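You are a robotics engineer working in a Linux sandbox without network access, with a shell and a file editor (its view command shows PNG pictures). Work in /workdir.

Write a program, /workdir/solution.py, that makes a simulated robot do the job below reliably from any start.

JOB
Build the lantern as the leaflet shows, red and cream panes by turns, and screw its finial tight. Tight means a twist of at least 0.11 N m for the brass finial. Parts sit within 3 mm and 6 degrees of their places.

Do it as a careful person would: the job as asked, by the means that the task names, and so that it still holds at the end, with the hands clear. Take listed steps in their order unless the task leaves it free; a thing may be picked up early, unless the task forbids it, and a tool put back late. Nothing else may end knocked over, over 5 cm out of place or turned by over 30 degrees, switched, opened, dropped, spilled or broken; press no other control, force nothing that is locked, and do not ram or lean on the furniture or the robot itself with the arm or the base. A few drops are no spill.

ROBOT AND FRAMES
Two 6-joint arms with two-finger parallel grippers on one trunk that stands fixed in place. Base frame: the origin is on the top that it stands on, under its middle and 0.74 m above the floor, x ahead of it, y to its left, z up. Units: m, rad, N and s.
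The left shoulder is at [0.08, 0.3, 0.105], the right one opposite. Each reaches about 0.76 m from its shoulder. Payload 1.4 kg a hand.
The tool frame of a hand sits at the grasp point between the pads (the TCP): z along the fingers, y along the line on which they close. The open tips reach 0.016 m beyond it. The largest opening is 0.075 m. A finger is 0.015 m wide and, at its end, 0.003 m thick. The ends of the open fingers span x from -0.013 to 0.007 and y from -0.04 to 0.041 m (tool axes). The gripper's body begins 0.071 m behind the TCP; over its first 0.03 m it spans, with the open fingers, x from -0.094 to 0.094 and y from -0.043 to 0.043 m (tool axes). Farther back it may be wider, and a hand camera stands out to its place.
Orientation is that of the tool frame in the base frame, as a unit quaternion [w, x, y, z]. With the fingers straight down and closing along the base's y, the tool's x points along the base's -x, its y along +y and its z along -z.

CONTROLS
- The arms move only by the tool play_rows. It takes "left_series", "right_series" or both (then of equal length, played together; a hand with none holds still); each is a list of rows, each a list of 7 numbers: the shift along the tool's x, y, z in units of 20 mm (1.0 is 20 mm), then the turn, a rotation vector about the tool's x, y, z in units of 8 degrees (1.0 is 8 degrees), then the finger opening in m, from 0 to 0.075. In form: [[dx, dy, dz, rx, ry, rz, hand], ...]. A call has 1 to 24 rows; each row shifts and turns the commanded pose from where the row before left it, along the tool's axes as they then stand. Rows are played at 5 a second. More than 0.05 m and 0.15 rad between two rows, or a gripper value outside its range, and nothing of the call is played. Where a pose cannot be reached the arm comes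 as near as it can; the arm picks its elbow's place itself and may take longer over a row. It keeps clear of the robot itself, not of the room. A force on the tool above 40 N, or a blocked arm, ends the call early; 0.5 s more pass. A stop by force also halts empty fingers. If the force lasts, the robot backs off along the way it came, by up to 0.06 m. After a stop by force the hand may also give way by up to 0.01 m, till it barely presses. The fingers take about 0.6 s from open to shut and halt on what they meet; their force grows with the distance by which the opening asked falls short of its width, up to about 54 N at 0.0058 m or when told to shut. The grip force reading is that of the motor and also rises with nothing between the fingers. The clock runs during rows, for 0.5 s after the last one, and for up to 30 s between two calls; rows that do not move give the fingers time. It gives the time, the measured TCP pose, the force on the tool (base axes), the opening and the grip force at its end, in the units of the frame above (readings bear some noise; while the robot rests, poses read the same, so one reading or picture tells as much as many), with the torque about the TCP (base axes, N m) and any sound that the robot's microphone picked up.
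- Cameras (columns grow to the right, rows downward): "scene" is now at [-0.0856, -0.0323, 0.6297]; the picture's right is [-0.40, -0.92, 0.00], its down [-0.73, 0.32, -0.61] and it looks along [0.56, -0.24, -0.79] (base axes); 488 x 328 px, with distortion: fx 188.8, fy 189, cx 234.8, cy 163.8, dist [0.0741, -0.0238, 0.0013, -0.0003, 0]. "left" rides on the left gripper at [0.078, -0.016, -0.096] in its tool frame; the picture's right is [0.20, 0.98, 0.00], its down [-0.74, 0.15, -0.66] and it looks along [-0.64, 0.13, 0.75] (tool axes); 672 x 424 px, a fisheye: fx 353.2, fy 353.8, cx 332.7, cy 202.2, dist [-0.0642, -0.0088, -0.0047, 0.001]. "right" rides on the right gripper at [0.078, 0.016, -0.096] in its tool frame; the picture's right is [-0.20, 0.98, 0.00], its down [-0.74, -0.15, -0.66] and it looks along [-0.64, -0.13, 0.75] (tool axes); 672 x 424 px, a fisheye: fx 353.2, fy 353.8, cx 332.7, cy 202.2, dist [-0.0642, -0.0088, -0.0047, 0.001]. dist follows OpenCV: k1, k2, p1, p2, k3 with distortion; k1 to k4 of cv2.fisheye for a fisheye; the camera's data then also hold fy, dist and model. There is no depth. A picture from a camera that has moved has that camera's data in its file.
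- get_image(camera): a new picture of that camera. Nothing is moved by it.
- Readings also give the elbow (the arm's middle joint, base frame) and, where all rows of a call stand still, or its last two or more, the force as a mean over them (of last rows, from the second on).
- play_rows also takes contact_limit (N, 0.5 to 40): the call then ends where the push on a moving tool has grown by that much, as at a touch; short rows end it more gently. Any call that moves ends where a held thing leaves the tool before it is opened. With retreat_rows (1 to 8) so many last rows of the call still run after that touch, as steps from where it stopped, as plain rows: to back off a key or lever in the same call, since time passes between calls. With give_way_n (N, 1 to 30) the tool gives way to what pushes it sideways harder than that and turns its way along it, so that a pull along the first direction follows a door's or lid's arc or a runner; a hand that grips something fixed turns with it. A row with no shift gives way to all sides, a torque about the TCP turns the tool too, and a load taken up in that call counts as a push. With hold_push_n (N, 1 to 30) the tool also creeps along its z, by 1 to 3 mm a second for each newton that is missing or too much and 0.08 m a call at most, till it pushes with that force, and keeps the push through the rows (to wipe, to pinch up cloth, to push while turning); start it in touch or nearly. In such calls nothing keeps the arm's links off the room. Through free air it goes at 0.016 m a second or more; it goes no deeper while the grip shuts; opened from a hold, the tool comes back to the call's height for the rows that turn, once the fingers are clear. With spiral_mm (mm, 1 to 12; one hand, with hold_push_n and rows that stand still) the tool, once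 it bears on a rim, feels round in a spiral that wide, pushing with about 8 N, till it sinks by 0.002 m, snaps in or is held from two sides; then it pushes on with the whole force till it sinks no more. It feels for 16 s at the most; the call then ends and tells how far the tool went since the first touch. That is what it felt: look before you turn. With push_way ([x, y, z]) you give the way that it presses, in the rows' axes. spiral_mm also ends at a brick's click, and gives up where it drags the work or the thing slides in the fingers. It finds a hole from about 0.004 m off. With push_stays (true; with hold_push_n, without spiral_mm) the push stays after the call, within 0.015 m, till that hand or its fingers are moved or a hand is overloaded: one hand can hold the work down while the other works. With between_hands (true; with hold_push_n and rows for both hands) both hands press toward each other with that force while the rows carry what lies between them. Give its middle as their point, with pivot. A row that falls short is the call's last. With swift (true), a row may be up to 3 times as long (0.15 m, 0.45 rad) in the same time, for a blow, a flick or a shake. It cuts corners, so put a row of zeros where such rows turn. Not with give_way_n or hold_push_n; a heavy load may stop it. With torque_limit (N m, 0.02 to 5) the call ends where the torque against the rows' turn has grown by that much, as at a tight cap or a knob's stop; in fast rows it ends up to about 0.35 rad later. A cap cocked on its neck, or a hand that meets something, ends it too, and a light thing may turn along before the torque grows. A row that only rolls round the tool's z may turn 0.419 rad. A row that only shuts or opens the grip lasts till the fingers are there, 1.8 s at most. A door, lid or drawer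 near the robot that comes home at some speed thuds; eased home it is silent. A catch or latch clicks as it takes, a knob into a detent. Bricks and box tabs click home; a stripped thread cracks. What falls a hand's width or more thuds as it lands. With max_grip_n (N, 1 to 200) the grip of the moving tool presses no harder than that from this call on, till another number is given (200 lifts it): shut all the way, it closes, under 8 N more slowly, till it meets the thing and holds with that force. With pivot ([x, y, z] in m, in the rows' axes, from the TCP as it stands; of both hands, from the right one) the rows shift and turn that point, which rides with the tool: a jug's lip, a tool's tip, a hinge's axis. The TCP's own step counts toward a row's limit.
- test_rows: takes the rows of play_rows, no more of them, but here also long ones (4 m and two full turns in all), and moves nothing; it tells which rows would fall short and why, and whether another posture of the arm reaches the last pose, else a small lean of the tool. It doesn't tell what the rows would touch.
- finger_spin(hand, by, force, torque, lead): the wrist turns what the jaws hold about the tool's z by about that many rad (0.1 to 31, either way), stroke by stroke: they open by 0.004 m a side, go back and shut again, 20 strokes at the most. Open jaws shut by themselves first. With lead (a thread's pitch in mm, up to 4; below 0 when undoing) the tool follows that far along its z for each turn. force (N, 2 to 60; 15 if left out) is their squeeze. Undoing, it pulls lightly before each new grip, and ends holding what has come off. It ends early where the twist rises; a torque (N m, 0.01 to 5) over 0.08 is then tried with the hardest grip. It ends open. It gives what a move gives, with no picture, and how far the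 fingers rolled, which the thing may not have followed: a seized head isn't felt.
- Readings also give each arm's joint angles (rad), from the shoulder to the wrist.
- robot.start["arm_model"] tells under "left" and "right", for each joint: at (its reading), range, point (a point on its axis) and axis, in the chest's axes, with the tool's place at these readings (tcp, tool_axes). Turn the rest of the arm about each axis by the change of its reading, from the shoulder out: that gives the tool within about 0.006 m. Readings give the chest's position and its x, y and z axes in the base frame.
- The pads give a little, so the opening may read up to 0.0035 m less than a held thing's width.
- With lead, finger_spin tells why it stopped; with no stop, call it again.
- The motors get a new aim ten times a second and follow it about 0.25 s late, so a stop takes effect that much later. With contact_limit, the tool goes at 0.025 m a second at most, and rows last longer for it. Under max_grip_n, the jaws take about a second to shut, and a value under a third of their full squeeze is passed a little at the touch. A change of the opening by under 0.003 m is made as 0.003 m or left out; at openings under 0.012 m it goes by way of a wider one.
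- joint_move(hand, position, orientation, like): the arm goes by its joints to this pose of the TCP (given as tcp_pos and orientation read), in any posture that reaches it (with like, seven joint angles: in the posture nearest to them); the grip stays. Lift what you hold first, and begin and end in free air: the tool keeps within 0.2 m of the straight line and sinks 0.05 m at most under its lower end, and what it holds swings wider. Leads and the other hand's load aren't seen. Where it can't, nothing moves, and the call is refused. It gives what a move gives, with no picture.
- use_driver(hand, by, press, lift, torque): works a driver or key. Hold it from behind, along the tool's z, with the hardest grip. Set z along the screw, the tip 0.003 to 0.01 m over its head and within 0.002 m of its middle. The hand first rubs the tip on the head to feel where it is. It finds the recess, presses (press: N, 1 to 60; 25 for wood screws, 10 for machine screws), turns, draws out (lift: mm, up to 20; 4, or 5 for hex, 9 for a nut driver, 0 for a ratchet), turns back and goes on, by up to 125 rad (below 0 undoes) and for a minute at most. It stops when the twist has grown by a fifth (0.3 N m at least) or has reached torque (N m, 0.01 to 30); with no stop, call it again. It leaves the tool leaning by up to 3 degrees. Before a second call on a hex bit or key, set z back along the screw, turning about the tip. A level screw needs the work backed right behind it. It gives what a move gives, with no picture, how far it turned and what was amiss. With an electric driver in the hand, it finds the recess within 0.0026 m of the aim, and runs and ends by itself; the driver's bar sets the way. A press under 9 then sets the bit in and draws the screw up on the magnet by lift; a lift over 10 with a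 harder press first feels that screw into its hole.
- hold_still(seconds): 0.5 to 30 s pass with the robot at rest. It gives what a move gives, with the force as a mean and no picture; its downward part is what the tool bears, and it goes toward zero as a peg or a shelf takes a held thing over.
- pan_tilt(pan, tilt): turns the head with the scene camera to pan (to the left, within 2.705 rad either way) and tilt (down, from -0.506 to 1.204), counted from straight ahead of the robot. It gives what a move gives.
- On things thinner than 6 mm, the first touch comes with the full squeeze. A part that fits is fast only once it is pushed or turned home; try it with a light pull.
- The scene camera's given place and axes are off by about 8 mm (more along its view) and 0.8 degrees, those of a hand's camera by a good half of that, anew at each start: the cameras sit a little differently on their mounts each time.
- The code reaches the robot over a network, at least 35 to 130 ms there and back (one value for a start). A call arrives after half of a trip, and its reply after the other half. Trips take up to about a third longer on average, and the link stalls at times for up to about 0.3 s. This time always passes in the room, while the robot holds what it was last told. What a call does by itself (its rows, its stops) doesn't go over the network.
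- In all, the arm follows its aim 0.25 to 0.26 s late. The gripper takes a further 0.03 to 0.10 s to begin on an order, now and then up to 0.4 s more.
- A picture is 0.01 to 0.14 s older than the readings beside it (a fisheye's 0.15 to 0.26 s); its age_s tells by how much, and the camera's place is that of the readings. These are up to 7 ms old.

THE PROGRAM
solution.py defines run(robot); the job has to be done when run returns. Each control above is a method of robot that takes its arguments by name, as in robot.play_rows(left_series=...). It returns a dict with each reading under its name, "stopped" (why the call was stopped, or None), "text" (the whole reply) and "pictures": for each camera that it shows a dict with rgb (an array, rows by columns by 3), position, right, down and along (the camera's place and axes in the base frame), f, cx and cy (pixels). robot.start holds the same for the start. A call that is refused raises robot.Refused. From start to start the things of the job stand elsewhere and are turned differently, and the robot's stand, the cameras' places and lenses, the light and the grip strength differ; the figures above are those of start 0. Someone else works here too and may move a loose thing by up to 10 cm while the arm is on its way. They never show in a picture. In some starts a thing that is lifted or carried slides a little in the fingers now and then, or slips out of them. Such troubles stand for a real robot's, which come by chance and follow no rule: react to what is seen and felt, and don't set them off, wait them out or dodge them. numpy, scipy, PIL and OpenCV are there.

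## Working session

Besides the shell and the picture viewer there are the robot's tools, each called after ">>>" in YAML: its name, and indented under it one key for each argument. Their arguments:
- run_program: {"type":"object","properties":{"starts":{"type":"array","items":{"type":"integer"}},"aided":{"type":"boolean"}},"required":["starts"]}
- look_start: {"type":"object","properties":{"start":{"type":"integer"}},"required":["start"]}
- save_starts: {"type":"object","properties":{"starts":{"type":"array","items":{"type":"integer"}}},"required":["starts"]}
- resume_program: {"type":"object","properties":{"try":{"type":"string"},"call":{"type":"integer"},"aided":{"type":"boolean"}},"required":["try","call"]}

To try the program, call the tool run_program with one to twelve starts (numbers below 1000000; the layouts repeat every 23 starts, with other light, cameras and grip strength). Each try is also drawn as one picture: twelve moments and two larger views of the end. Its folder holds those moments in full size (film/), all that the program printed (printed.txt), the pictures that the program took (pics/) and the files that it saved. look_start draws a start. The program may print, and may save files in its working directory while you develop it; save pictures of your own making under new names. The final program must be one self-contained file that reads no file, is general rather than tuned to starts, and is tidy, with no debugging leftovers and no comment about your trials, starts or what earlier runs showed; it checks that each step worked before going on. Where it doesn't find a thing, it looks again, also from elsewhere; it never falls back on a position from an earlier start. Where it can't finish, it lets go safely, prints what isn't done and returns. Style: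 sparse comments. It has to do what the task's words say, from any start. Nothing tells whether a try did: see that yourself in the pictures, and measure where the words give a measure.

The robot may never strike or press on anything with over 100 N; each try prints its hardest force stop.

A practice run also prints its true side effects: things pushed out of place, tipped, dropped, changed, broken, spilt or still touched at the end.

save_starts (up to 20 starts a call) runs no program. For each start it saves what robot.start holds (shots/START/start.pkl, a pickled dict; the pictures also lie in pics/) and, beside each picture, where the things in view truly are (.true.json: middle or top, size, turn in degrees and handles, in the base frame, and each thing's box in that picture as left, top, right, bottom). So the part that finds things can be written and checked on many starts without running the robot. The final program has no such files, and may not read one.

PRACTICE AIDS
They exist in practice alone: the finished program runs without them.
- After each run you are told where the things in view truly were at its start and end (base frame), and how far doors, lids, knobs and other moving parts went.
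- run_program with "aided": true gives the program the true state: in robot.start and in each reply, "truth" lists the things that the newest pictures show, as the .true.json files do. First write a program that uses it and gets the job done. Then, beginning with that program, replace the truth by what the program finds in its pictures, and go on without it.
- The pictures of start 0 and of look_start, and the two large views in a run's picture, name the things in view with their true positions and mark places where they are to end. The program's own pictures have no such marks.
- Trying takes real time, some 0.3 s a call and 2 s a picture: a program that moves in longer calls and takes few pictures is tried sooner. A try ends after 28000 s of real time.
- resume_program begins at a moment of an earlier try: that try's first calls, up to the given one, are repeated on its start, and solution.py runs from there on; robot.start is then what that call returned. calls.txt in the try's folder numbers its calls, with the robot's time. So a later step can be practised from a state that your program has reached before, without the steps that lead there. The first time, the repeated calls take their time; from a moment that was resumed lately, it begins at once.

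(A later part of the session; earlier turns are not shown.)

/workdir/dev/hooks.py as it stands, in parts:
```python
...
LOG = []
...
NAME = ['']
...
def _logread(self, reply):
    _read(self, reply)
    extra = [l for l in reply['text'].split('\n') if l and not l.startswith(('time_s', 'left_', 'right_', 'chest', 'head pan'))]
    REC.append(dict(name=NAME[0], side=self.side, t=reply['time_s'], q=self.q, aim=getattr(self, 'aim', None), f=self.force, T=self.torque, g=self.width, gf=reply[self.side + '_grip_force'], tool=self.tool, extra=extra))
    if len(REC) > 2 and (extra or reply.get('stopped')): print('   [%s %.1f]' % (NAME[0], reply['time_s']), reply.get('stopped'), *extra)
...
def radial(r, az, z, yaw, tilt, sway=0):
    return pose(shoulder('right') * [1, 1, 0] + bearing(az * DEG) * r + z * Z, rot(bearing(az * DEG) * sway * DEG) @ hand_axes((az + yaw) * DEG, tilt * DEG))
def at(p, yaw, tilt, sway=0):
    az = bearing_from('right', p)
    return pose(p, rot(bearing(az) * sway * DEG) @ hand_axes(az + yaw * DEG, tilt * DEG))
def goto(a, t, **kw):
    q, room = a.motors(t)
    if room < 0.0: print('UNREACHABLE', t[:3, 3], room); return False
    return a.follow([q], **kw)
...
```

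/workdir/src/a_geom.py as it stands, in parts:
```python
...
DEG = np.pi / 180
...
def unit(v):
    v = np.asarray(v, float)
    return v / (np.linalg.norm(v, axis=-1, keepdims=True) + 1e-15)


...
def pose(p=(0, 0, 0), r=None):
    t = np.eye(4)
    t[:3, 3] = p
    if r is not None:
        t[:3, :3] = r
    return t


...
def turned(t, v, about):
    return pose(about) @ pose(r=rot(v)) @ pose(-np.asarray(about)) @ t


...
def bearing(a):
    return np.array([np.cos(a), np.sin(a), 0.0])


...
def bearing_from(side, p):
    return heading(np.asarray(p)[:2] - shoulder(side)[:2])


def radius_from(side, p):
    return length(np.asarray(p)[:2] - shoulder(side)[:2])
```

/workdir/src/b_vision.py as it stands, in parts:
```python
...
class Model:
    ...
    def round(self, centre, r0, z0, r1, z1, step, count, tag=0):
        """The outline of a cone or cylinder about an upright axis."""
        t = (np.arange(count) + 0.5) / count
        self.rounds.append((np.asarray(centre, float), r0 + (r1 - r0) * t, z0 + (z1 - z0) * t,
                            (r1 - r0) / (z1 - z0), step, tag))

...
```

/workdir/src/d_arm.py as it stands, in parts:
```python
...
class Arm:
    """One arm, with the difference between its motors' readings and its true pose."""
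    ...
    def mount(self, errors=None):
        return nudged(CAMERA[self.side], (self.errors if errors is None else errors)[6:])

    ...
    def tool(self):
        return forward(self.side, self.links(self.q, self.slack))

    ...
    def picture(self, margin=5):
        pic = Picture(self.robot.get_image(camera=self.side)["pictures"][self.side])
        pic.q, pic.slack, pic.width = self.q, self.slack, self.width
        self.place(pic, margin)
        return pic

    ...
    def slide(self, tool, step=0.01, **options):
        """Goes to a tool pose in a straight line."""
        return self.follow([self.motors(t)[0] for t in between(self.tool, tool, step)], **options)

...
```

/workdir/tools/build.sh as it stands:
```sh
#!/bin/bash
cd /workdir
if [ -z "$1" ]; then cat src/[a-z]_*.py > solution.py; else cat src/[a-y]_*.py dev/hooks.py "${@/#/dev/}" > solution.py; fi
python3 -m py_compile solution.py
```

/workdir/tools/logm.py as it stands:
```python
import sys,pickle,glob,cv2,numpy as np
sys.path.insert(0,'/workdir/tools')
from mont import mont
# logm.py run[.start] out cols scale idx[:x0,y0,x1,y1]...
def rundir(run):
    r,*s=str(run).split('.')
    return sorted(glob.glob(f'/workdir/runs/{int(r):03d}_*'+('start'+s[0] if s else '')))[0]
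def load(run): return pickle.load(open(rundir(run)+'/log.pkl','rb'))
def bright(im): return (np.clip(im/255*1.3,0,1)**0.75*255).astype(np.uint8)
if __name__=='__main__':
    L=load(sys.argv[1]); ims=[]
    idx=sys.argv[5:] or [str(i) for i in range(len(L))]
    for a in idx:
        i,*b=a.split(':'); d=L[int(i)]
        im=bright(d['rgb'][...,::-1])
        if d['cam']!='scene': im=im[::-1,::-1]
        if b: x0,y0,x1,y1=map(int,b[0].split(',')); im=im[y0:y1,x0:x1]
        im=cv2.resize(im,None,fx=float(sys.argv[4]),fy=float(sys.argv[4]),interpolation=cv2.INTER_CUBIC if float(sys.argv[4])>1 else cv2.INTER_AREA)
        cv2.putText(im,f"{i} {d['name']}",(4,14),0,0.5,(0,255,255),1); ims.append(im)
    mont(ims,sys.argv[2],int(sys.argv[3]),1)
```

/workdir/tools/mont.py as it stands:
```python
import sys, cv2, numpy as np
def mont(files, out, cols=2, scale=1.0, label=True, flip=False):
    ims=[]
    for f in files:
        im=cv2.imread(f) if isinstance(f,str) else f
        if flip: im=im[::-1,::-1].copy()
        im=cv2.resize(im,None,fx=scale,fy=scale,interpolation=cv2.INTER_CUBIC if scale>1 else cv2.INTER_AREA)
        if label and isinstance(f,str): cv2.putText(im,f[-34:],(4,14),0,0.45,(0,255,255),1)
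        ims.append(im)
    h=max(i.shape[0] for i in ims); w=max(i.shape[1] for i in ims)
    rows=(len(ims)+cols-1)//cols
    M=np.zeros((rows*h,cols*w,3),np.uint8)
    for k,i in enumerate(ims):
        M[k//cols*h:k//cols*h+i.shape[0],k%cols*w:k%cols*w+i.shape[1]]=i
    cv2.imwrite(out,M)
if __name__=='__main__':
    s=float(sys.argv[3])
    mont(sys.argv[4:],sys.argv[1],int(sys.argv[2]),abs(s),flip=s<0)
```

>>> run_program:
  starts: [0]
  aided: true

```text
start 0: the program ran to its end; ended at 48 s after 41 calls; force stops 0; side effects: none; picture: runs/009_start0/film.png
truly, at the start (base frame, m): lantern base middle [0.372, -0.174, 0.016], turned 179.0 degrees; electric candle middle [0.133, -0.448, 0.033], turned -54.0 degrees; lantern post middle [0.207, 0.069, 0.075], turned -90.0 degrees; red silk pane middle [0.227, -0.382, 0.069], turned -90.0 degrees; lantern post middle [0.207, 0.023, 0.075], turned -90.0 degrees; cream silk pane middle [0.362, -0.382, 0.069], turned -90.0 degrees; lantern post middle [0.207, -0.023, 0.075], turned -90.0 degrees; red silk pane middle [0.272, -0.382, 0.069], turned -90.0 degrees; lantern post middle [0.253, 0.069, 0.075], turned -90.0 degrees; cream silk pane middle [0.407, -0.382, 0.069], turned -90.0 degrees; lantern post middle [0.253, 0.023, 0.075], turned -90.0 degrees; red silk pane middle [0.317, -0.382, 0.069], turned -90.0 degrees; lantern post middle [0.253, -0.023, 0.075], turned -90.0 degrees; cream silk pane middle [0.452, -0.382, 0.069], turned -90.0 degrees; lantern roof middle [0.37, 0.024, 0.034], turned -95.0 degrees; brass finial middle [0.34, -0.464, 0.012], turned -85.0 degrees
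truly, at the end (base frame, m): lantern base middle [0.372, -0.174, 0.016], turned 179.0 degrees; electric candle middle [0.133, -0.448, 0.033], turned -54.0 degrees; lantern post middle [0.207, 0.069, 0.075], turned -90.0 degrees; red silk pane middle [0.227, -0.382, 0.069], turned -90.0 degrees; lantern post middle [0.207, 0.023, 0.075], turned -90.0 degrees; lantern post middle [0.207, -0.023, 0.075], turned -90.0 degrees; red silk pane middle [0.272, -0.382, 0.069], turned -90.0 degrees; lantern post middle [0.253, 0.069, 0.075], turned -90.0 degrees; lantern post middle [0.253, 0.023, 0.075], turned -90.0 degrees; lantern post middle [0.253, -0.023, 0.075], turned -90.0 degrees; cream silk pane middle [0.452, -0.382, 0.069], turned -90.0 degrees; lantern roof middle [0.37, 0.024, 0.034], turned -95.0 degrees; model leg middle [0.367, 0.348, 0.033], turned -90.0 degrees; model bolster middle [0.38, 0.286, 0.008], turned -90.0 degrees; short apron middle [0.465, 0.308, 0.021], turned -90.0 degrees; model bolster middle [0.38, 0.236, 0.008], turned -90.0 degrees
   [ 5.2] None right joints allow a turn about the tool's z of: [2.094, -2.094]
   [ 6.5] None right joints allow a turn about the tool's z of: [2.094, -2.094]
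   [survey 7.7] None right joints allow a turn about the tool's z of: [2.094, -2.094]
   [survey 9.6] None right joints allow a turn about the tool's z of: [2.094, -2.094]
   [survey 11.5] None right joints allow a turn about the tool's z of: [2.094, -2.094]
   [survey 13.5] None right joints allow a turn about the tool's z of: [2.094, -2.094]
   [survey 15.4] None right joints allow a turn about the tool's z of: [2.094, -2.094]
   [survey 17.3] None right joints allow a turn about the tool's z of: [2.269, -2.269]
   [survey 19.1] None right joints allow a turn about the tool's z of: [2.269, -2.269]
   [survey 21.0] None right joints allow a turn about the tool's z of: [2.094, -1.92]
   [survey 22.7] None right joints allow a turn about the tool's z of: [2.269, -2.269]
   [survey 24.7] None right joints allow a turn about the tool's z of: [1.92, -1.745]
   [survey 26.4] None right joints allow a turn about the tool's z of: [2.269, -2.269]
   [base 30.3] None right joints allow a turn about the tool's z of: [2.269, -2.269]
   [base 32.0] None right joints allow a turn about the tool's z of: [2.793, -1.047]
   [base 34.6] None right joints allow a turn about the tool's z of: [1.047, -3.316]
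   [base 36.5] None right joints allow a turn about the tool's z of: [1.571, -1.92]
   [base 39.0] None right joints allow a turn about the tool's z of: [1.745, -1.222]
   [base 41.0] None right joints allow a turn about the tool's z of: [3.316, -1.047]
   [base 44.5] None right joints allow a turn about the tool's z of: [1.047, -3.142]
   [base 48.2] None right joints allow a turn about the tool's z of: [2.269, -2.269]
```

```bash
cd /workdir; sed -i "s/l.startswith(('time_s', 'left_', 'right_', 'chest', 'head pan'))/l.startswith(('time_s', 'left_', 'right_', 'chest', 'head pan', 'right joints allow', 'left joints allow'))/" dev/hooks.py; python3 tools/logm.py 9 view/a.png 3 0.9 0 1 2 3 4 5 6 7 8 9 10 11; python3 - <<'E'
import pickle,numpy as np
np.set_printoptions(precision=2,suppress=True)
for r in pickle.load(open('/workdir/runs/009_start0/rec.pkl','rb')):
    if r['aim'] is not None: print(r['name'],np.degrees(r['aim']-r['q']))
E
```

```text
 [-0.25 -1.07  0.67  0.66  0.59  1.19]
 [ 0.39 -0.32  1.26  1.07 -0.33  0.73]
survey [-0.28  0.65 -1.24  1.21  0.94 -0.9 ]
survey [ 0.34 -0.18 -0.04  0.52  0.59 -0.17]
survey [ 0.03  0.53  0.76 -0.95 -0.45 -0.79]
survey [ 0.35 -0.46 -1.07 -0.95  0.82  0.21]
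survey [ 0.27  0.71  0.68 -0.72  0.31 -0.73]
survey [-0.37  0.18  0.72 -1.02 -0.9  -0.59]
survey [-0.13  0.37 -1.33 -0.62 -0.45 -0.5 ]
survey [-0.45 -0.51 -1.16  0.84  0.59  0.73]
survey [-0.94  0.14 -0.93  0.31 -0.5   0.19]
survey [-0.75 -0.45  0.53  0.73  0.31  0.33]
survey [-0.15  0.37  0.27 -0.39 -0.85 -0.61]
base [ 0.74  0.88 -1.03 -0.88 -0.1  -0.48]
base [-0.28 -0.81  1.54  0.5  -1.2  -1.86]
base [ 0.7   0.54 -1.28 -0.57  1.26  2.29]
base [-0.43  0.4   0.9   1.31 -1.57 -2.39]
base [-0.15 -0.8   0.94  0.61  1.29  0.66]
base [ 0.61  1.07 -1.89 -0.4  -0.9  -1.28]
base [ 0.61  0.51 -1.15  0.81  0.67  1.57]
base [ 0.06 -0.38  0.89 -1.02 -0.9  -1.3 ]
```

View /workdir/view/a.png

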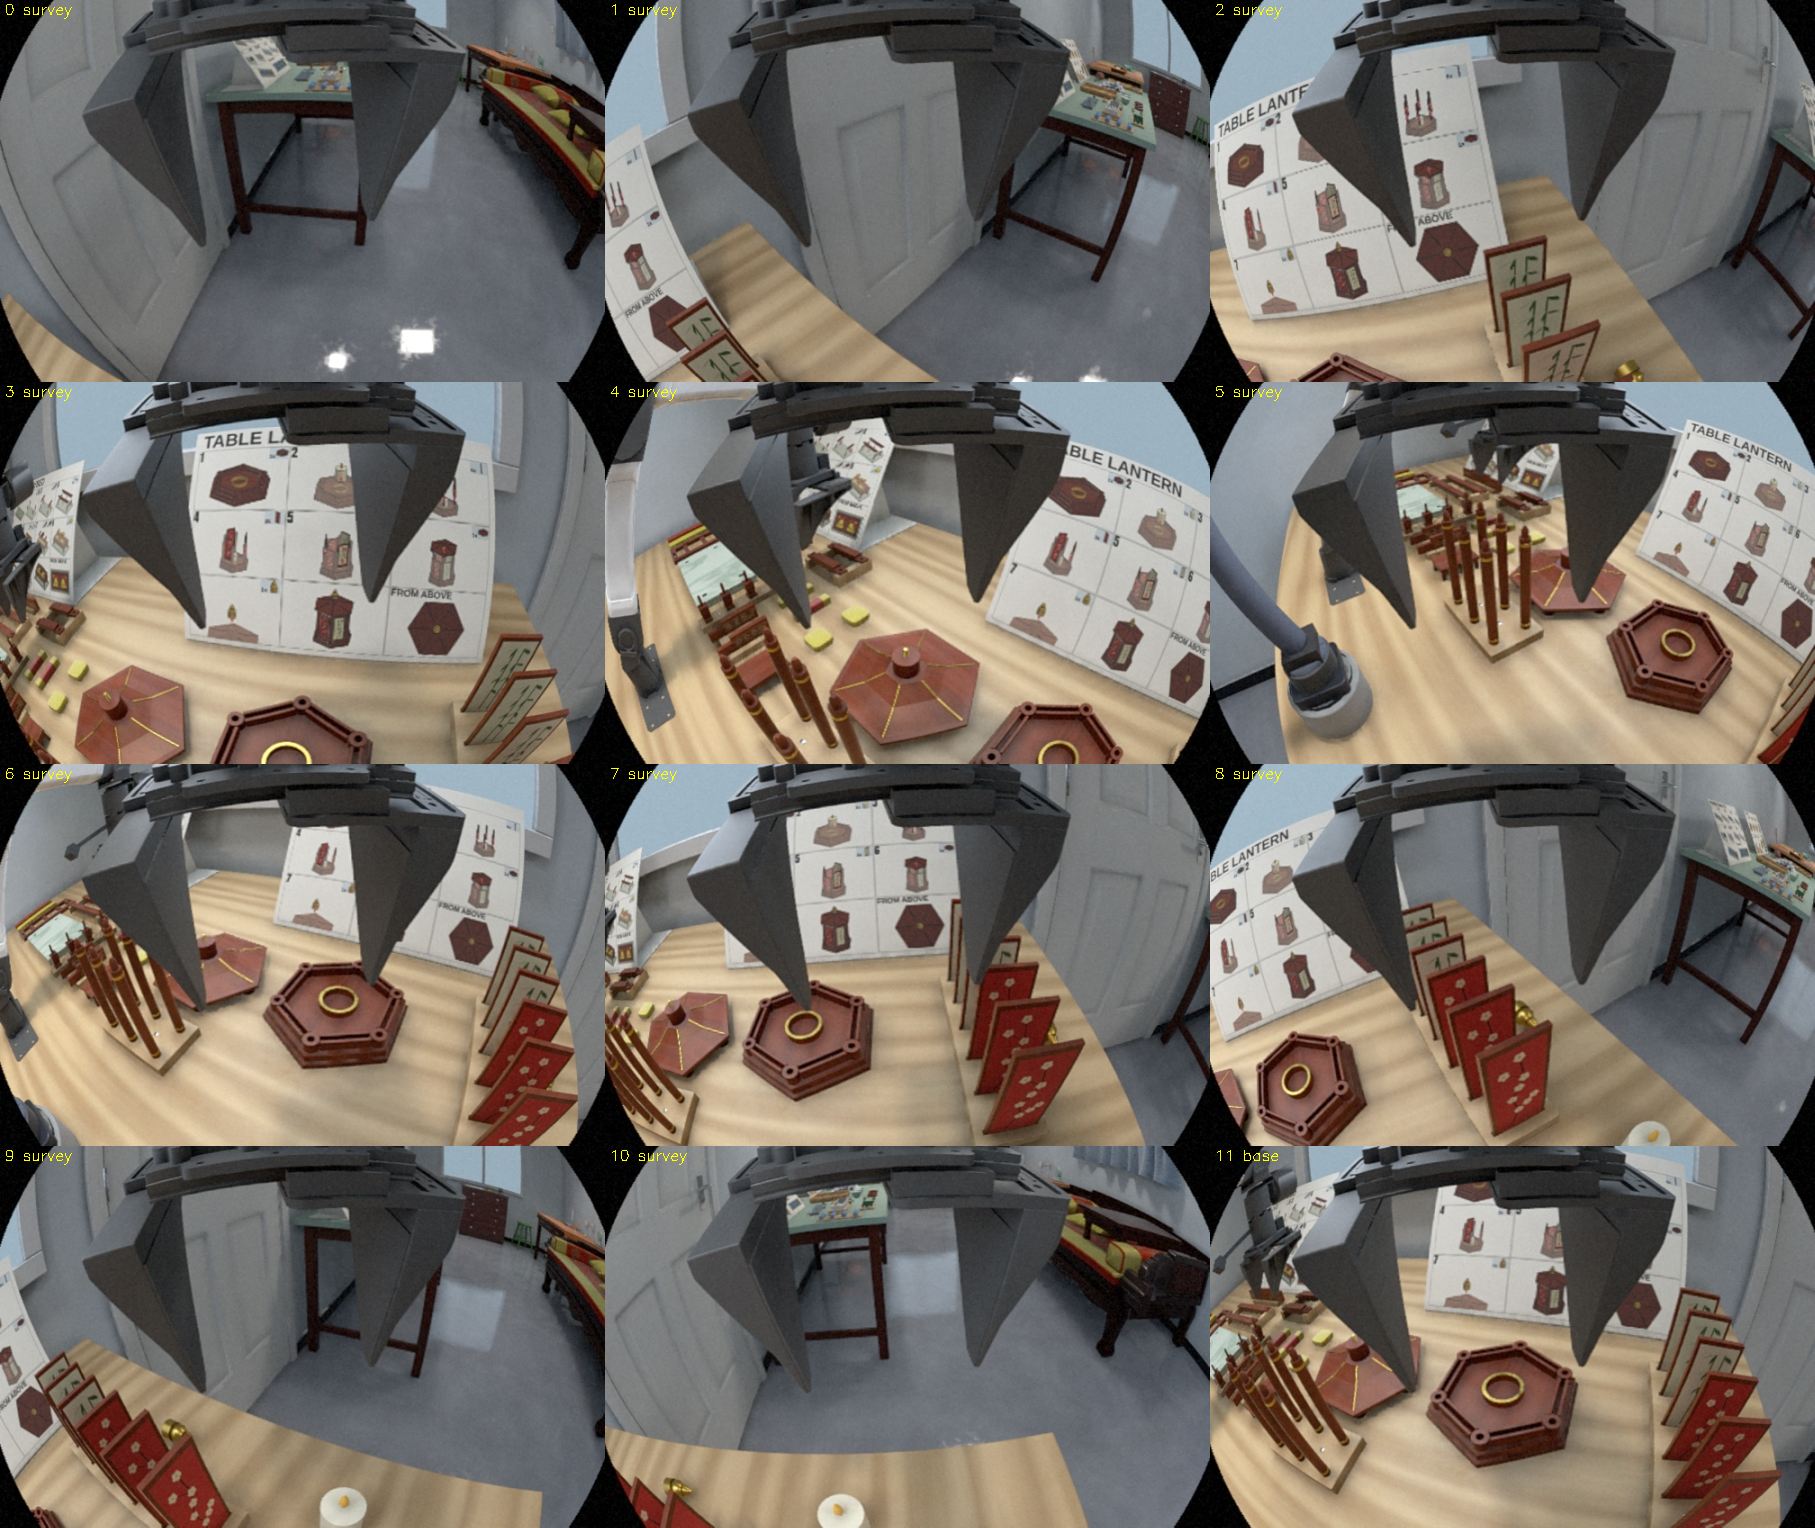

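```bash
cd /workdir; cat > dev/e5.py <<'E'
def aimed(a,P,yaw,tilt,sway,z,down=-0.25):
    t=at(P*[1,1,0]+z*Z,yaw,tilt,sway)
    for _ in range(6):
        c=t@a.mount(); d=c[:3,:3]@unit([0,down,1]); hit=c[:3,3]-d*(c[2,3]-P[2])/d[2]
        t=at(t[:3,3]+(P-hit)*[1,1,0]*0.8,yaw,tilt,sway)
    return t
def probe(robot):
    a=Arm(robot,'right')
    p=a.tool[:3,3]; az=bearing_from('right',p)/DEG; r=radius_from('right',p)
    a.slide(radial(r-0.02,az,0.165,0,8)); goto(a,radial(0.25,az,0.22,0,18))
    NAME[0]='survey'
    for az in (-60,-30,0,30,60): goto(a,radial(0.15,az,0.195,0,14)); a.picture()
    for az in (55,20,-15): goto(a,radial(0.25,az,0.205,-80,0,-0)@pose() if 0 else turned(radial(0.25,az,0.205,-80,0),bearing((az-90)*DEG)*15*DEG,radial(0.25,az,0.205,0,0)[:3,3])); a.picture()
    for az in (-15,-50,-85): goto(a,turned(radial(0.25,az,0.205,80,0),bearing((az-90)*DEG)*15*DEG,radial(0.25,az,0.205,0,0)[:3,3])); a.picture()
    for az in (-50,-15,20): goto(a,turned(radial(0.38,az,0.205,80,0),bearing((az-90)*DEG)*20*DEG,radial(0.38,az,0.205,0,0)[:3,3])); a.picture()
    T={t['name']:t for d in LOG for t in d['truth']}
    B=np.array(T['lantern base']['centre'])
    NAME[0]='base'
    for yaw,tilt,sway,z in ((0,14,0,.2),(50,20,0,.2),(-50,20,0,.2),(0,14,20,.2),(0,14,-20,.2),(60,16,-12,.19),(-60,16,12,.19)):
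        t=aimed(a,B,yaw,tilt,sway,z)
        if radius_from('right',t[:3,3])<0.15: continue
        if goto(a,t): a.picture()
    goto(a,at(B*[1,1,0]+0.19*Z,0,12))
    for yaw,tilt,sway,z in ((0,0,0,.1),(30,-15,0,.09),(-30,-15,0,.09),(0,15,0,.09)):
        if goto(a,at(B*[1,1,0]+z*Z-0.03*X,yaw,tilt,sway)): a.picture()
    goto(a,at(B*[1,1,0]+0.2*Z,0,15))
E
tools/build.sh e5.py
```

```text
(no output)
```

>>> run_program:
  starts: [0,11,15,17,2,16]
  aided: true

```text
start 0: the program ran to its end; ended at 69 s after 55 calls; force stops 0; side effects: none; picture: runs/010_start0/film.png
truly, at the start (base frame, m): lantern base middle [0.372, -0.174, 0.016], turned 179.0 degrees; electric candle middle [0.133, -0.448, 0.033], turned -54.0 degrees; lantern post middle [0.207, 0.069, 0.075], turned -90.0 degrees; red silk pane middle [0.227, -0.382, 0.069], turned -90.0 degrees; lantern post middle [0.207, 0.023, 0.075], turned -90.0 degrees; cream silk pane middle [0.362, -0.382, 0.069], turned -90.0 degrees; lantern post middle [0.207, -0.023, 0.075], turned -90.0 degrees; red silk pane middle [0.272, -0.382, 0.069], turned -90.0 degrees; lantern post middle [0.253, 0.069, 0.075], turned -90.0 degrees; cream silk pane middle [0.407, -0.382, 0.069], turned -90.0 degrees; lantern post middle [0.253, 0.023, 0.075], turned -90.0 degrees; red silk pane middle [0.317, -0.382, 0.069], turned -90.0 degrees; lantern post middle [0.253, -0.023, 0.075], turned -90.0 degrees; cream silk pane middle [0.452, -0.382, 0.069], turned -90.0 degrees; lantern roof middle [0.37, 0.024, 0.034], turned -95.0 degrees; brass finial middle [0.34, -0.464, 0.012], turned -85.0 degrees
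truly, at the end (base frame, m): lantern base middle [0.372, -0.174, 0.016], turned 179.0 degrees; electric candle middle [0.133, -0.448, 0.033], turned -54.0 degrees; lantern post middle [0.207, 0.069, 0.075], turned -90.0 degrees; lantern post middle [0.207, 0.023, 0.075], turned -90.0 degrees; cream silk pane middle [0.362, -0.382, 0.069], turned -90.0 degrees; lantern post middle [0.207, -0.023, 0.075], turned -90.0 degrees; red silk pane middle [0.272, -0.382, 0.069], turned -90.0 degrees; lantern post middle [0.253, 0.069, 0.075], turned -90.0 degrees; cream silk pane middle [0.407, -0.382, 0.069], turned -90.0 degrees; lantern post middle [0.253, 0.023, 0.075], turned -90.0 degrees; red silk pane middle [0.317, -0.382, 0.069], turned -90.0 degrees; lantern post middle [0.253, -0.023, 0.075], turned -90.0 degrees; cream silk pane middle [0.452, -0.382, 0.069], turned -90.0 degrees; lantern roof middle [0.37, 0.024, 0.034], turned -95.0 degrees; brass finial middle [0.34, -0.464, 0.012], turned -85.0 degrees; model leg middle [0.367, 0.348, 0.033], turned -90.0 degrees

start 11: the program ran to its end; ended at 53 s after 41 calls; force stops 0; side effects: none; picture: runs/010_start11/film.png
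truly, at the start (base frame, m): lantern base middle [0.232, -0.317, 0.016], turned -105.0 degrees; electric candle middle [0.437, -0.59, 0.033], turned -99.0 degrees; lantern post middle [0.207, -0.031, 0.075], turned -90.0 degrees; red silk pane middle [0.227, -0.482, 0.069], turned -90.0 degrees; lantern post middle [0.207, -0.077, 0.075], turned -90.0 degrees; cream silk pane middle [0.362, -0.482, 0.069], turned -90.0 degrees; lantern post middle [0.207, -0.123, 0.075], turned -90.0 degrees; red silk pane middle [0.272, -0.482, 0.069], turned -90.0 degrees; lantern post middle [0.253, -0.031, 0.075], turned -90.0 degrees; cream silk pane middle [0.411, -0.482, 0.069], turned -90.0 degrees; lantern post middle [0.253, -0.077, 0.075], turned -90.0 degrees; red silk pane middle [0.317, -0.482, 0.069], turned -90.0 degrees; lantern post middle [0.253, -0.123, 0.075], turned -90.0 degrees; cream silk pane middle [0.452, -0.482, 0.069], turned -90.0 degrees; lantern roof middle [0.401, -0.091, 0.034], turned -87.0 degrees; brass finial middle [0.241, -0.577, 0.012], turned 46.0 degrees
truly, at the end (base frame, m): lantern base middle [0.232, -0.317, 0.016], turned -105.0 degrees; lantern post middle [0.207, -0.031, 0.075], turned -90.0 degrees; red silk pane middle [0.227, -0.482, 0.069], turned -90.0 degrees; lantern post middle [0.207, -0.077, 0.075], turned -90.0 degrees; cream silk pane middle [0.362, -0.482, 0.069], turned -90.0 degrees; lantern post middle [0.207, -0.123, 0.075], turned -90.0 degrees; red silk pane middle [0.272, -0.482, 0.069], turned -90.0 degrees; lantern post middle [0.253, -0.031, 0.075], turned -90.0 degrees; cream silk pane middle [0.411, -0.482, 0.069], turned -90.0 degrees; lantern post middle [0.253, -0.077, 0.075], turned -90.0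 degrees; red silk pane middle [0.317, -0.482, 0.069], turned -90.0 degrees; lantern post middle [0.253, -0.123, 0.075], turned -90.0 degrees; cream silk pane middle [0.452, -0.482, 0.069], turned -90.0 degrees; lantern roof middle [0.401, -0.091, 0.034], turned -87.0 degrees; brass finial middle [0.241, -0.577, 0.012], turned 46.0 degrees; model leg middle [0.367, 0.248, 0.033], turned -90.0 degrees
   [base 50.4] None right hand out of reach, approached as far as the arm can: row 6 (row 6: the arm would meet the robot's body; short by 0.002 m and 0.122 rad)

start 15: the program ran to its end; ended at 53 s after 43 calls; force stops 0; side effects: none; picture: runs/010_start15/film.png
truly, at the start (base frame, m): lantern base middle [0.258, -0.394, 0.016], turned -179.0 degrees; electric candle middle [0.075, -0.446, 0.033], turned -174.0 degrees; lantern post middle [0.157, -0.081, 0.075], turned -90.0 degrees; red silk pane middle [0.177, -0.532, 0.069], turned -90.0 degrees; lantern post middle [0.157, -0.127, 0.075], turned -90.0 degrees; cream silk pane middle [0.312, -0.532, 0.069], turned -90.0 degrees; lantern post middle [0.157, -0.173, 0.075], turned -90.0 degrees; red silk pane middle [0.222, -0.532, 0.069], turned -90.0 degrees; lantern post middle [0.203, -0.081, 0.075], turned -90.0 degrees; cream silk pane middle [0.357, -0.532, 0.069], turned -90.0 degrees; lantern post middle [0.203, -0.127, 0.075], turned -90.0 degrees; red silk pane middle [0.267, -0.532, 0.069], turned -90.0 degrees; lantern post middle [0.203, -0.173, 0.075], turned -90.0 degrees; cream silk pane middle [0.402, -0.532, 0.069], turned -90.0 degrees; lantern roof middle [0.354, -0.147, 0.034], turned 56.0 degrees; brass finial middle [0.382, -0.618, 0.012], turned -72.0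 degrees
truly, at the end (base frame, m): lantern base middle [0.258, -0.394, 0.016], turned -179.0 degrees; electric candle middle [0.075, -0.446, 0.033], turned -174.0 degrees; lantern post middle [0.157, -0.081, 0.075], turned -90.0 degrees; red silk pane middle [0.177, -0.532, 0.069], turned -90.0 degrees; lantern post middle [0.157, -0.127, 0.075], turned -90.0 degrees; cream silk pane middle [0.312, -0.532, 0.069], turned -90.0 degrees; lantern post middle [0.157, -0.173, 0.075], turned -90.0 degrees; red silk pane middle [0.219, -0.532, 0.069], turned -90.0 degrees; lantern post middle [0.203, -0.081, 0.075], turned -90.0 degrees; cream silk pane middle [0.357, -0.532, 0.069], turned -90.0 degrees; lantern post middle [0.203, -0.127, 0.075], turned -90.0 degrees; red silk pane middle [0.264, -0.532, 0.069], turned -90.0 degrees; lantern post middle [0.203, -0.173, 0.075], turned -90.0 degrees; cream silk pane middle [0.402, -0.532, 0.069], turned -90.0 degrees; lantern roof middle [0.354, -0.147, 0.034], turned 56.0 degrees; long apron middle [0.4, 0.383, 0.016], turned -90.0 degrees

start 17: the program ran to its end; ended at 53 s after 45 calls; force stops 0; side effects: none; picture: runs/010_start17/film.png
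truly, at the start (base frame, m): lantern base middle [0.249, -0.163, 0.016], turned 31.0 degrees; electric candle middle [0.462, -0.433, 0.033], turned 30.0 degrees; lantern post middle [0.207, 0.119, 0.075], turned -90.0 degrees; red silk pane middle [0.227, -0.332, 0.069], turned -90.0 degrees; lantern post middle [0.207, 0.073, 0.075], turned -90.0 degrees; cream silk pane middle [0.362, -0.332, 0.069], turned -90.0 degrees; lantern post middle [0.207, 0.027, 0.075], turned -90.0 degrees; red silk pane middle [0.276, -0.332, 0.069], turned -90.0 degrees; lantern post middle [0.253, 0.119, 0.075], turned -90.0 degrees; cream silk pane middle [0.407, -0.332, 0.069], turned -90.0 degrees; lantern post middle [0.253, 0.073, 0.075], turned -90.0 degrees; red silk pane middle [0.32, -0.332, 0.069], turned -90.0 degrees; lantern post middle [0.253, 0.027, 0.075], turned -90.0 degrees; cream silk pane middle [0.452, -0.332, 0.069], turned -90.0 degrees; lantern roof middle [0.398, 0.068, 0.034], turned -92.0 degrees; brass finial middle [0.337, -0.423, 0.012], turned 57.0 degrees
truly, at the end (base frame, m): lantern base middle [0.249, -0.163, 0.016], turned 31.0 degrees; electric candle middle [0.462, -0.433, 0.033], turned 30.0 degrees; lantern post middle [0.207, 0.119, 0.075], turned -90.0 degrees; red silk pane middle [0.227, -0.332, 0.069], turned -90.0 degrees; lantern post middle [0.207, 0.073, 0.075], turned -90.0 degrees; cream silk pane middle [0.362, -0.332, 0.069], turned -90.0 degrees; lantern post middle [0.207, 0.027, 0.075], turned -90.0 degrees; red silk pane middle [0.276, -0.332, 0.069], turned -90.0 degrees; lantern post middle [0.253, 0.119, 0.075], turned -90.0 degrees; cream silk pane middle [0.407, -0.332, 0.069], turned -90.0 degrees; lantern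 post middle [0.253, 0.073, 0.075], turned -90.0 degrees; red silk pane middle [0.32, -0.332, 0.069], turned -90.0 degrees; lantern post middle [0.253, 0.027, 0.075], turned -90.0 degrees; cream silk pane middle [0.452, -0.332, 0.069], turned -90.0 degrees; lantern roof middle [0.398, 0.068, 0.034], turned -92.0 degrees; brass finial middle [0.337, -0.423, 0.012], turned 57.0 degrees

start 2: the program ran to its end; ended at 59 s after 51 calls; force stops 0; side effects: none; picture: runs/010_start2/film.png
truly, at the start (base frame, m): lantern base middle [0.409, -0.203, 0.016], turned 83.0 degrees; electric candle middle [0.261, -0.203, 0.033], turned -155.0 degrees; lantern post middle [0.207, 0.069, 0.075], turned -90.0 degrees; red silk pane middle [0.227, -0.382, 0.069], turned -90.0 degrees; lantern post middle [0.207, 0.023, 0.075], turned -90.0 degrees; cream silk pane middle [0.362, -0.382, 0.069], turned -90.0 degrees; lantern post middle [0.207, -0.023, 0.075], turned -90.0 degrees; red silk pane middle [0.272, -0.382, 0.069], turned -90.0 degrees; lantern post middle [0.253, 0.069, 0.075], turned -90.0 degrees; cream silk pane middle [0.407, -0.382, 0.069], turned -90.0 degrees; lantern post middle [0.253, 0.023, 0.075], turned -90.0 degrees; red silk pane middle [0.317, -0.382, 0.069], turned -90.0 degrees; lantern post middle [0.253, -0.023, 0.075], turned -90.0 degrees; cream silk pane middle [0.452, -0.382, 0.069], turned -90.0 degrees; lantern roof middle [0.399, 0.027, 0.034], turned -99.0 degrees; brass finial middle [0.412, -0.493, 0.012], turned -87.0 degrees
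truly, at the end (base frame, m): lantern base middle [0.409, -0.203, 0.016], turned 83.0 degrees; electric candle middle [0.261, -0.203, 0.033], turned -155.0 degrees; lantern post middle [0.207, 0.069, 0.075], turned -90.0 degrees; red silk pane middle [0.227, -0.382, 0.069], turned -90.0 degrees; lantern post middle [0.207, 0.023, 0.075], turned -90.0 degrees; cream silk pane middle [0.362, -0.382, 0.069], turned -90.0 degrees; lantern post middle [0.207, -0.023, 0.075], turned -90.0 degrees; red silk pane middle [0.272, -0.382, 0.069], turned -90.0 degrees; lantern post middle [0.253, 0.069, 0.075], turned -90.0 degrees; cream silk pane middle [0.407, -0.382, 0.069], turned -90.0 degrees; lantern post middle [0.253, 0.023, 0.075], turned -90.0 degrees; red silk pane middle [0.317, -0.382, 0.069], turned -90.0 degrees; lantern post middle [0.253, -0.023, 0.075], turned -90.0 degrees; cream silk pane middle [0.452, -0.382, 0.069], turned -90.0 degrees; lantern roof middle [0.399, 0.027, 0.034], turned -99.0 degrees; brass finial middle [0.412, -0.493, 0.012], turned -87.0 degrees
UNREACHABLE [ 0.379 -0.203  0.09 ] -0.013547083112253722
UNREACHABLE [ 0.379 -0.203  0.09 ] -0.013547083112253722

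start 16: the program ran to its end; ended at 67 s after 55 calls; force stops 0; side effects: none; picture: runs/010_start16/film.png
truly, at the start (base frame, m): lantern base middle [0.395, -0.203, 0.016], turned -14.0 degrees; electric candle middle [0.263, -0.476, 0.033], turned 34.0 degrees; lantern post middle [0.207, 0.069, 0.075], turned -90.0 degrees; red silk pane middle [0.227, -0.382, 0.069], turned -90.0 degrees; lantern post middle [0.207, 0.023, 0.075], turned -90.0 degrees; cream silk pane middle [0.362, -0.382, 0.069], turned -90.0 degrees; lantern post middle [0.207, -0.023, 0.075], turned -90.0 degrees; red silk pane middle [0.272, -0.382, 0.069], turned -90.0 degrees; lantern post middle [0.253, 0.069, 0.075], turned -90.0 degrees; cream silk pane middle [0.408, -0.382, 0.069], turned -90.0 degrees; lantern post middle [0.253, 0.023, 0.075], turned -90.0 degrees; red silk pane middle [0.317, -0.382, 0.069], turned -90.0 degrees; lantern post middle [0.253, -0.023, 0.075], turned -90.0 degrees; cream silk pane middle [0.452, -0.382, 0.069], turned -90.0 degrees; lantern roof middle [0.392, 0.031, 0.034], turned -88.0 degrees; brass finial middle [0.41, -0.501, 0.012], turned -60.0 degrees
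truly, at the end (base frame, m): lantern base middle [0.395, -0.203, 0.016], turned -14.0 degrees; lantern post middle [0.207, 0.069, 0.075], turned -90.0 degrees; red silk pane middle [0.227, -0.382, 0.069], turned -90.0 degrees; lantern post middle [0.207, 0.023, 0.075], turned -90.0 degrees; cream silk pane middle [0.362, -0.382, 0.069], turned -90.0 degrees; lantern post middle [0.207, -0.023, 0.075], turned -90.0 degrees; red silk pane middle [0.272, -0.382, 0.069], turned -90.0 degrees; lantern post middle [0.253, 0.069, 0.075], turned -90.0 degrees; cream silk pane middle [0.408, -0.382, 0.069], turned -90.0 degrees; lantern post middle [0.253, 0.023, 0.075], turned -90.0 degrees; red silk pane middle [0.317, -0.382, 0.069], turned -90.0 degrees; lantern post middle [0.253, -0.023, 0.075], turned -90.0 degrees; cream silk pane middle [0.452, -0.382, 0.069], turned -90.0 degrees; lantern roof middle [0.392, 0.031, 0.034], turned -88.0 degrees; brass finial middle [0.41, -0.501, 0.012], turned -60.0 degrees; model leg middle [0.367, 0.348, 0.033], turned -90.0 degrees
```

```bash
cd /workdir; python3 tools/logm.py 10.15 view/a.png 4 0.68 0 1 2 3 4 5 6 7 8 9 10 11 12 13 14 15; cd tools; cat > t9.py <<'E'
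from core import *
for n in [0,2,3,5,7,8,11,14,15,16,17,24,27]:
    s=pickle.load(open(f'/workdir/shots/{n}/start.pkl','rb')); o=[]
    for cam in ('left','right'):
        im=s['pictures'][cam]['rgb'].astype(float)
        f=np.median(im[250:300,470:520].reshape(-1,3),0)
        o.append(f); 
    im=s['pictures']['left']['rgb'].astype(float)+1; u=np.log(im[...,0]/im[...,1]); v=np.log(im[...,1]/im[...,2]); m=(im[...,1]>90)&(u>0.08)&(u<0.3)&(v>0.15)&(v<0.5)
    print(n,o,np.median(im[m],0),np.median(u[m]).round(3),np.median(v[m]).round(3),m.mean().round(2))
E
python3 t9.py
```

```text
0 [array([48., 32., 29.]), array([21., 21., 21.])] [152. 128.  97.] 0.157 0.277 0.28
2 [array([47., 31., 30.]), array([30., 29., 28.])] [143. 123.  96.] 0.148 0.25 0.24
3 [array([41., 29., 27.]), array([26., 26., 26.])] [141. 118.  89.] 0.177 0.28 0.25
5 [array([34., 31., 28.]), array([27., 27., 28.])] [144. 119.  89.] 0.182 0.293 0.24
7 [array([33., 30., 28.]), array([27., 26., 27.])] [135. 114.  85.] 0.166 0.288 0.21
8 [array([36., 36., 37.]), array([23., 24., 26.])] [125. 114.  90.] 0.09 0.234 0.04
11 [array([31., 26., 23.]), array([28., 24., 22.])] [143. 121.  89.] 0.157 0.301 0.22
14 [array([43., 27., 23.]), array([23., 23., 22.])] [133. 112.  84.] 0.16 0.288 0.21
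15 [array([60., 60., 53.]), array([31., 26., 21.])] [118.  99.  73.] 0.174 0.306 0.1
16 [array([40., 36., 34.]), array([22., 22., 22.])] [147. 123.  93.] 0.171 0.281 0.27
17 [array([55., 39., 35.]), array([28., 27., 26.])] [140. 117.  87.] 0.168 0.3 0.29
24 [array([26., 25., 23.]), array([26., 25., 25.])] [135. 113.  84.] 0.172 0.291 0.18
27 [array([37., 35., 32.]), array([30., 29., 28.])] [151. 127.  95.] 0.166 0.281 0.26
```

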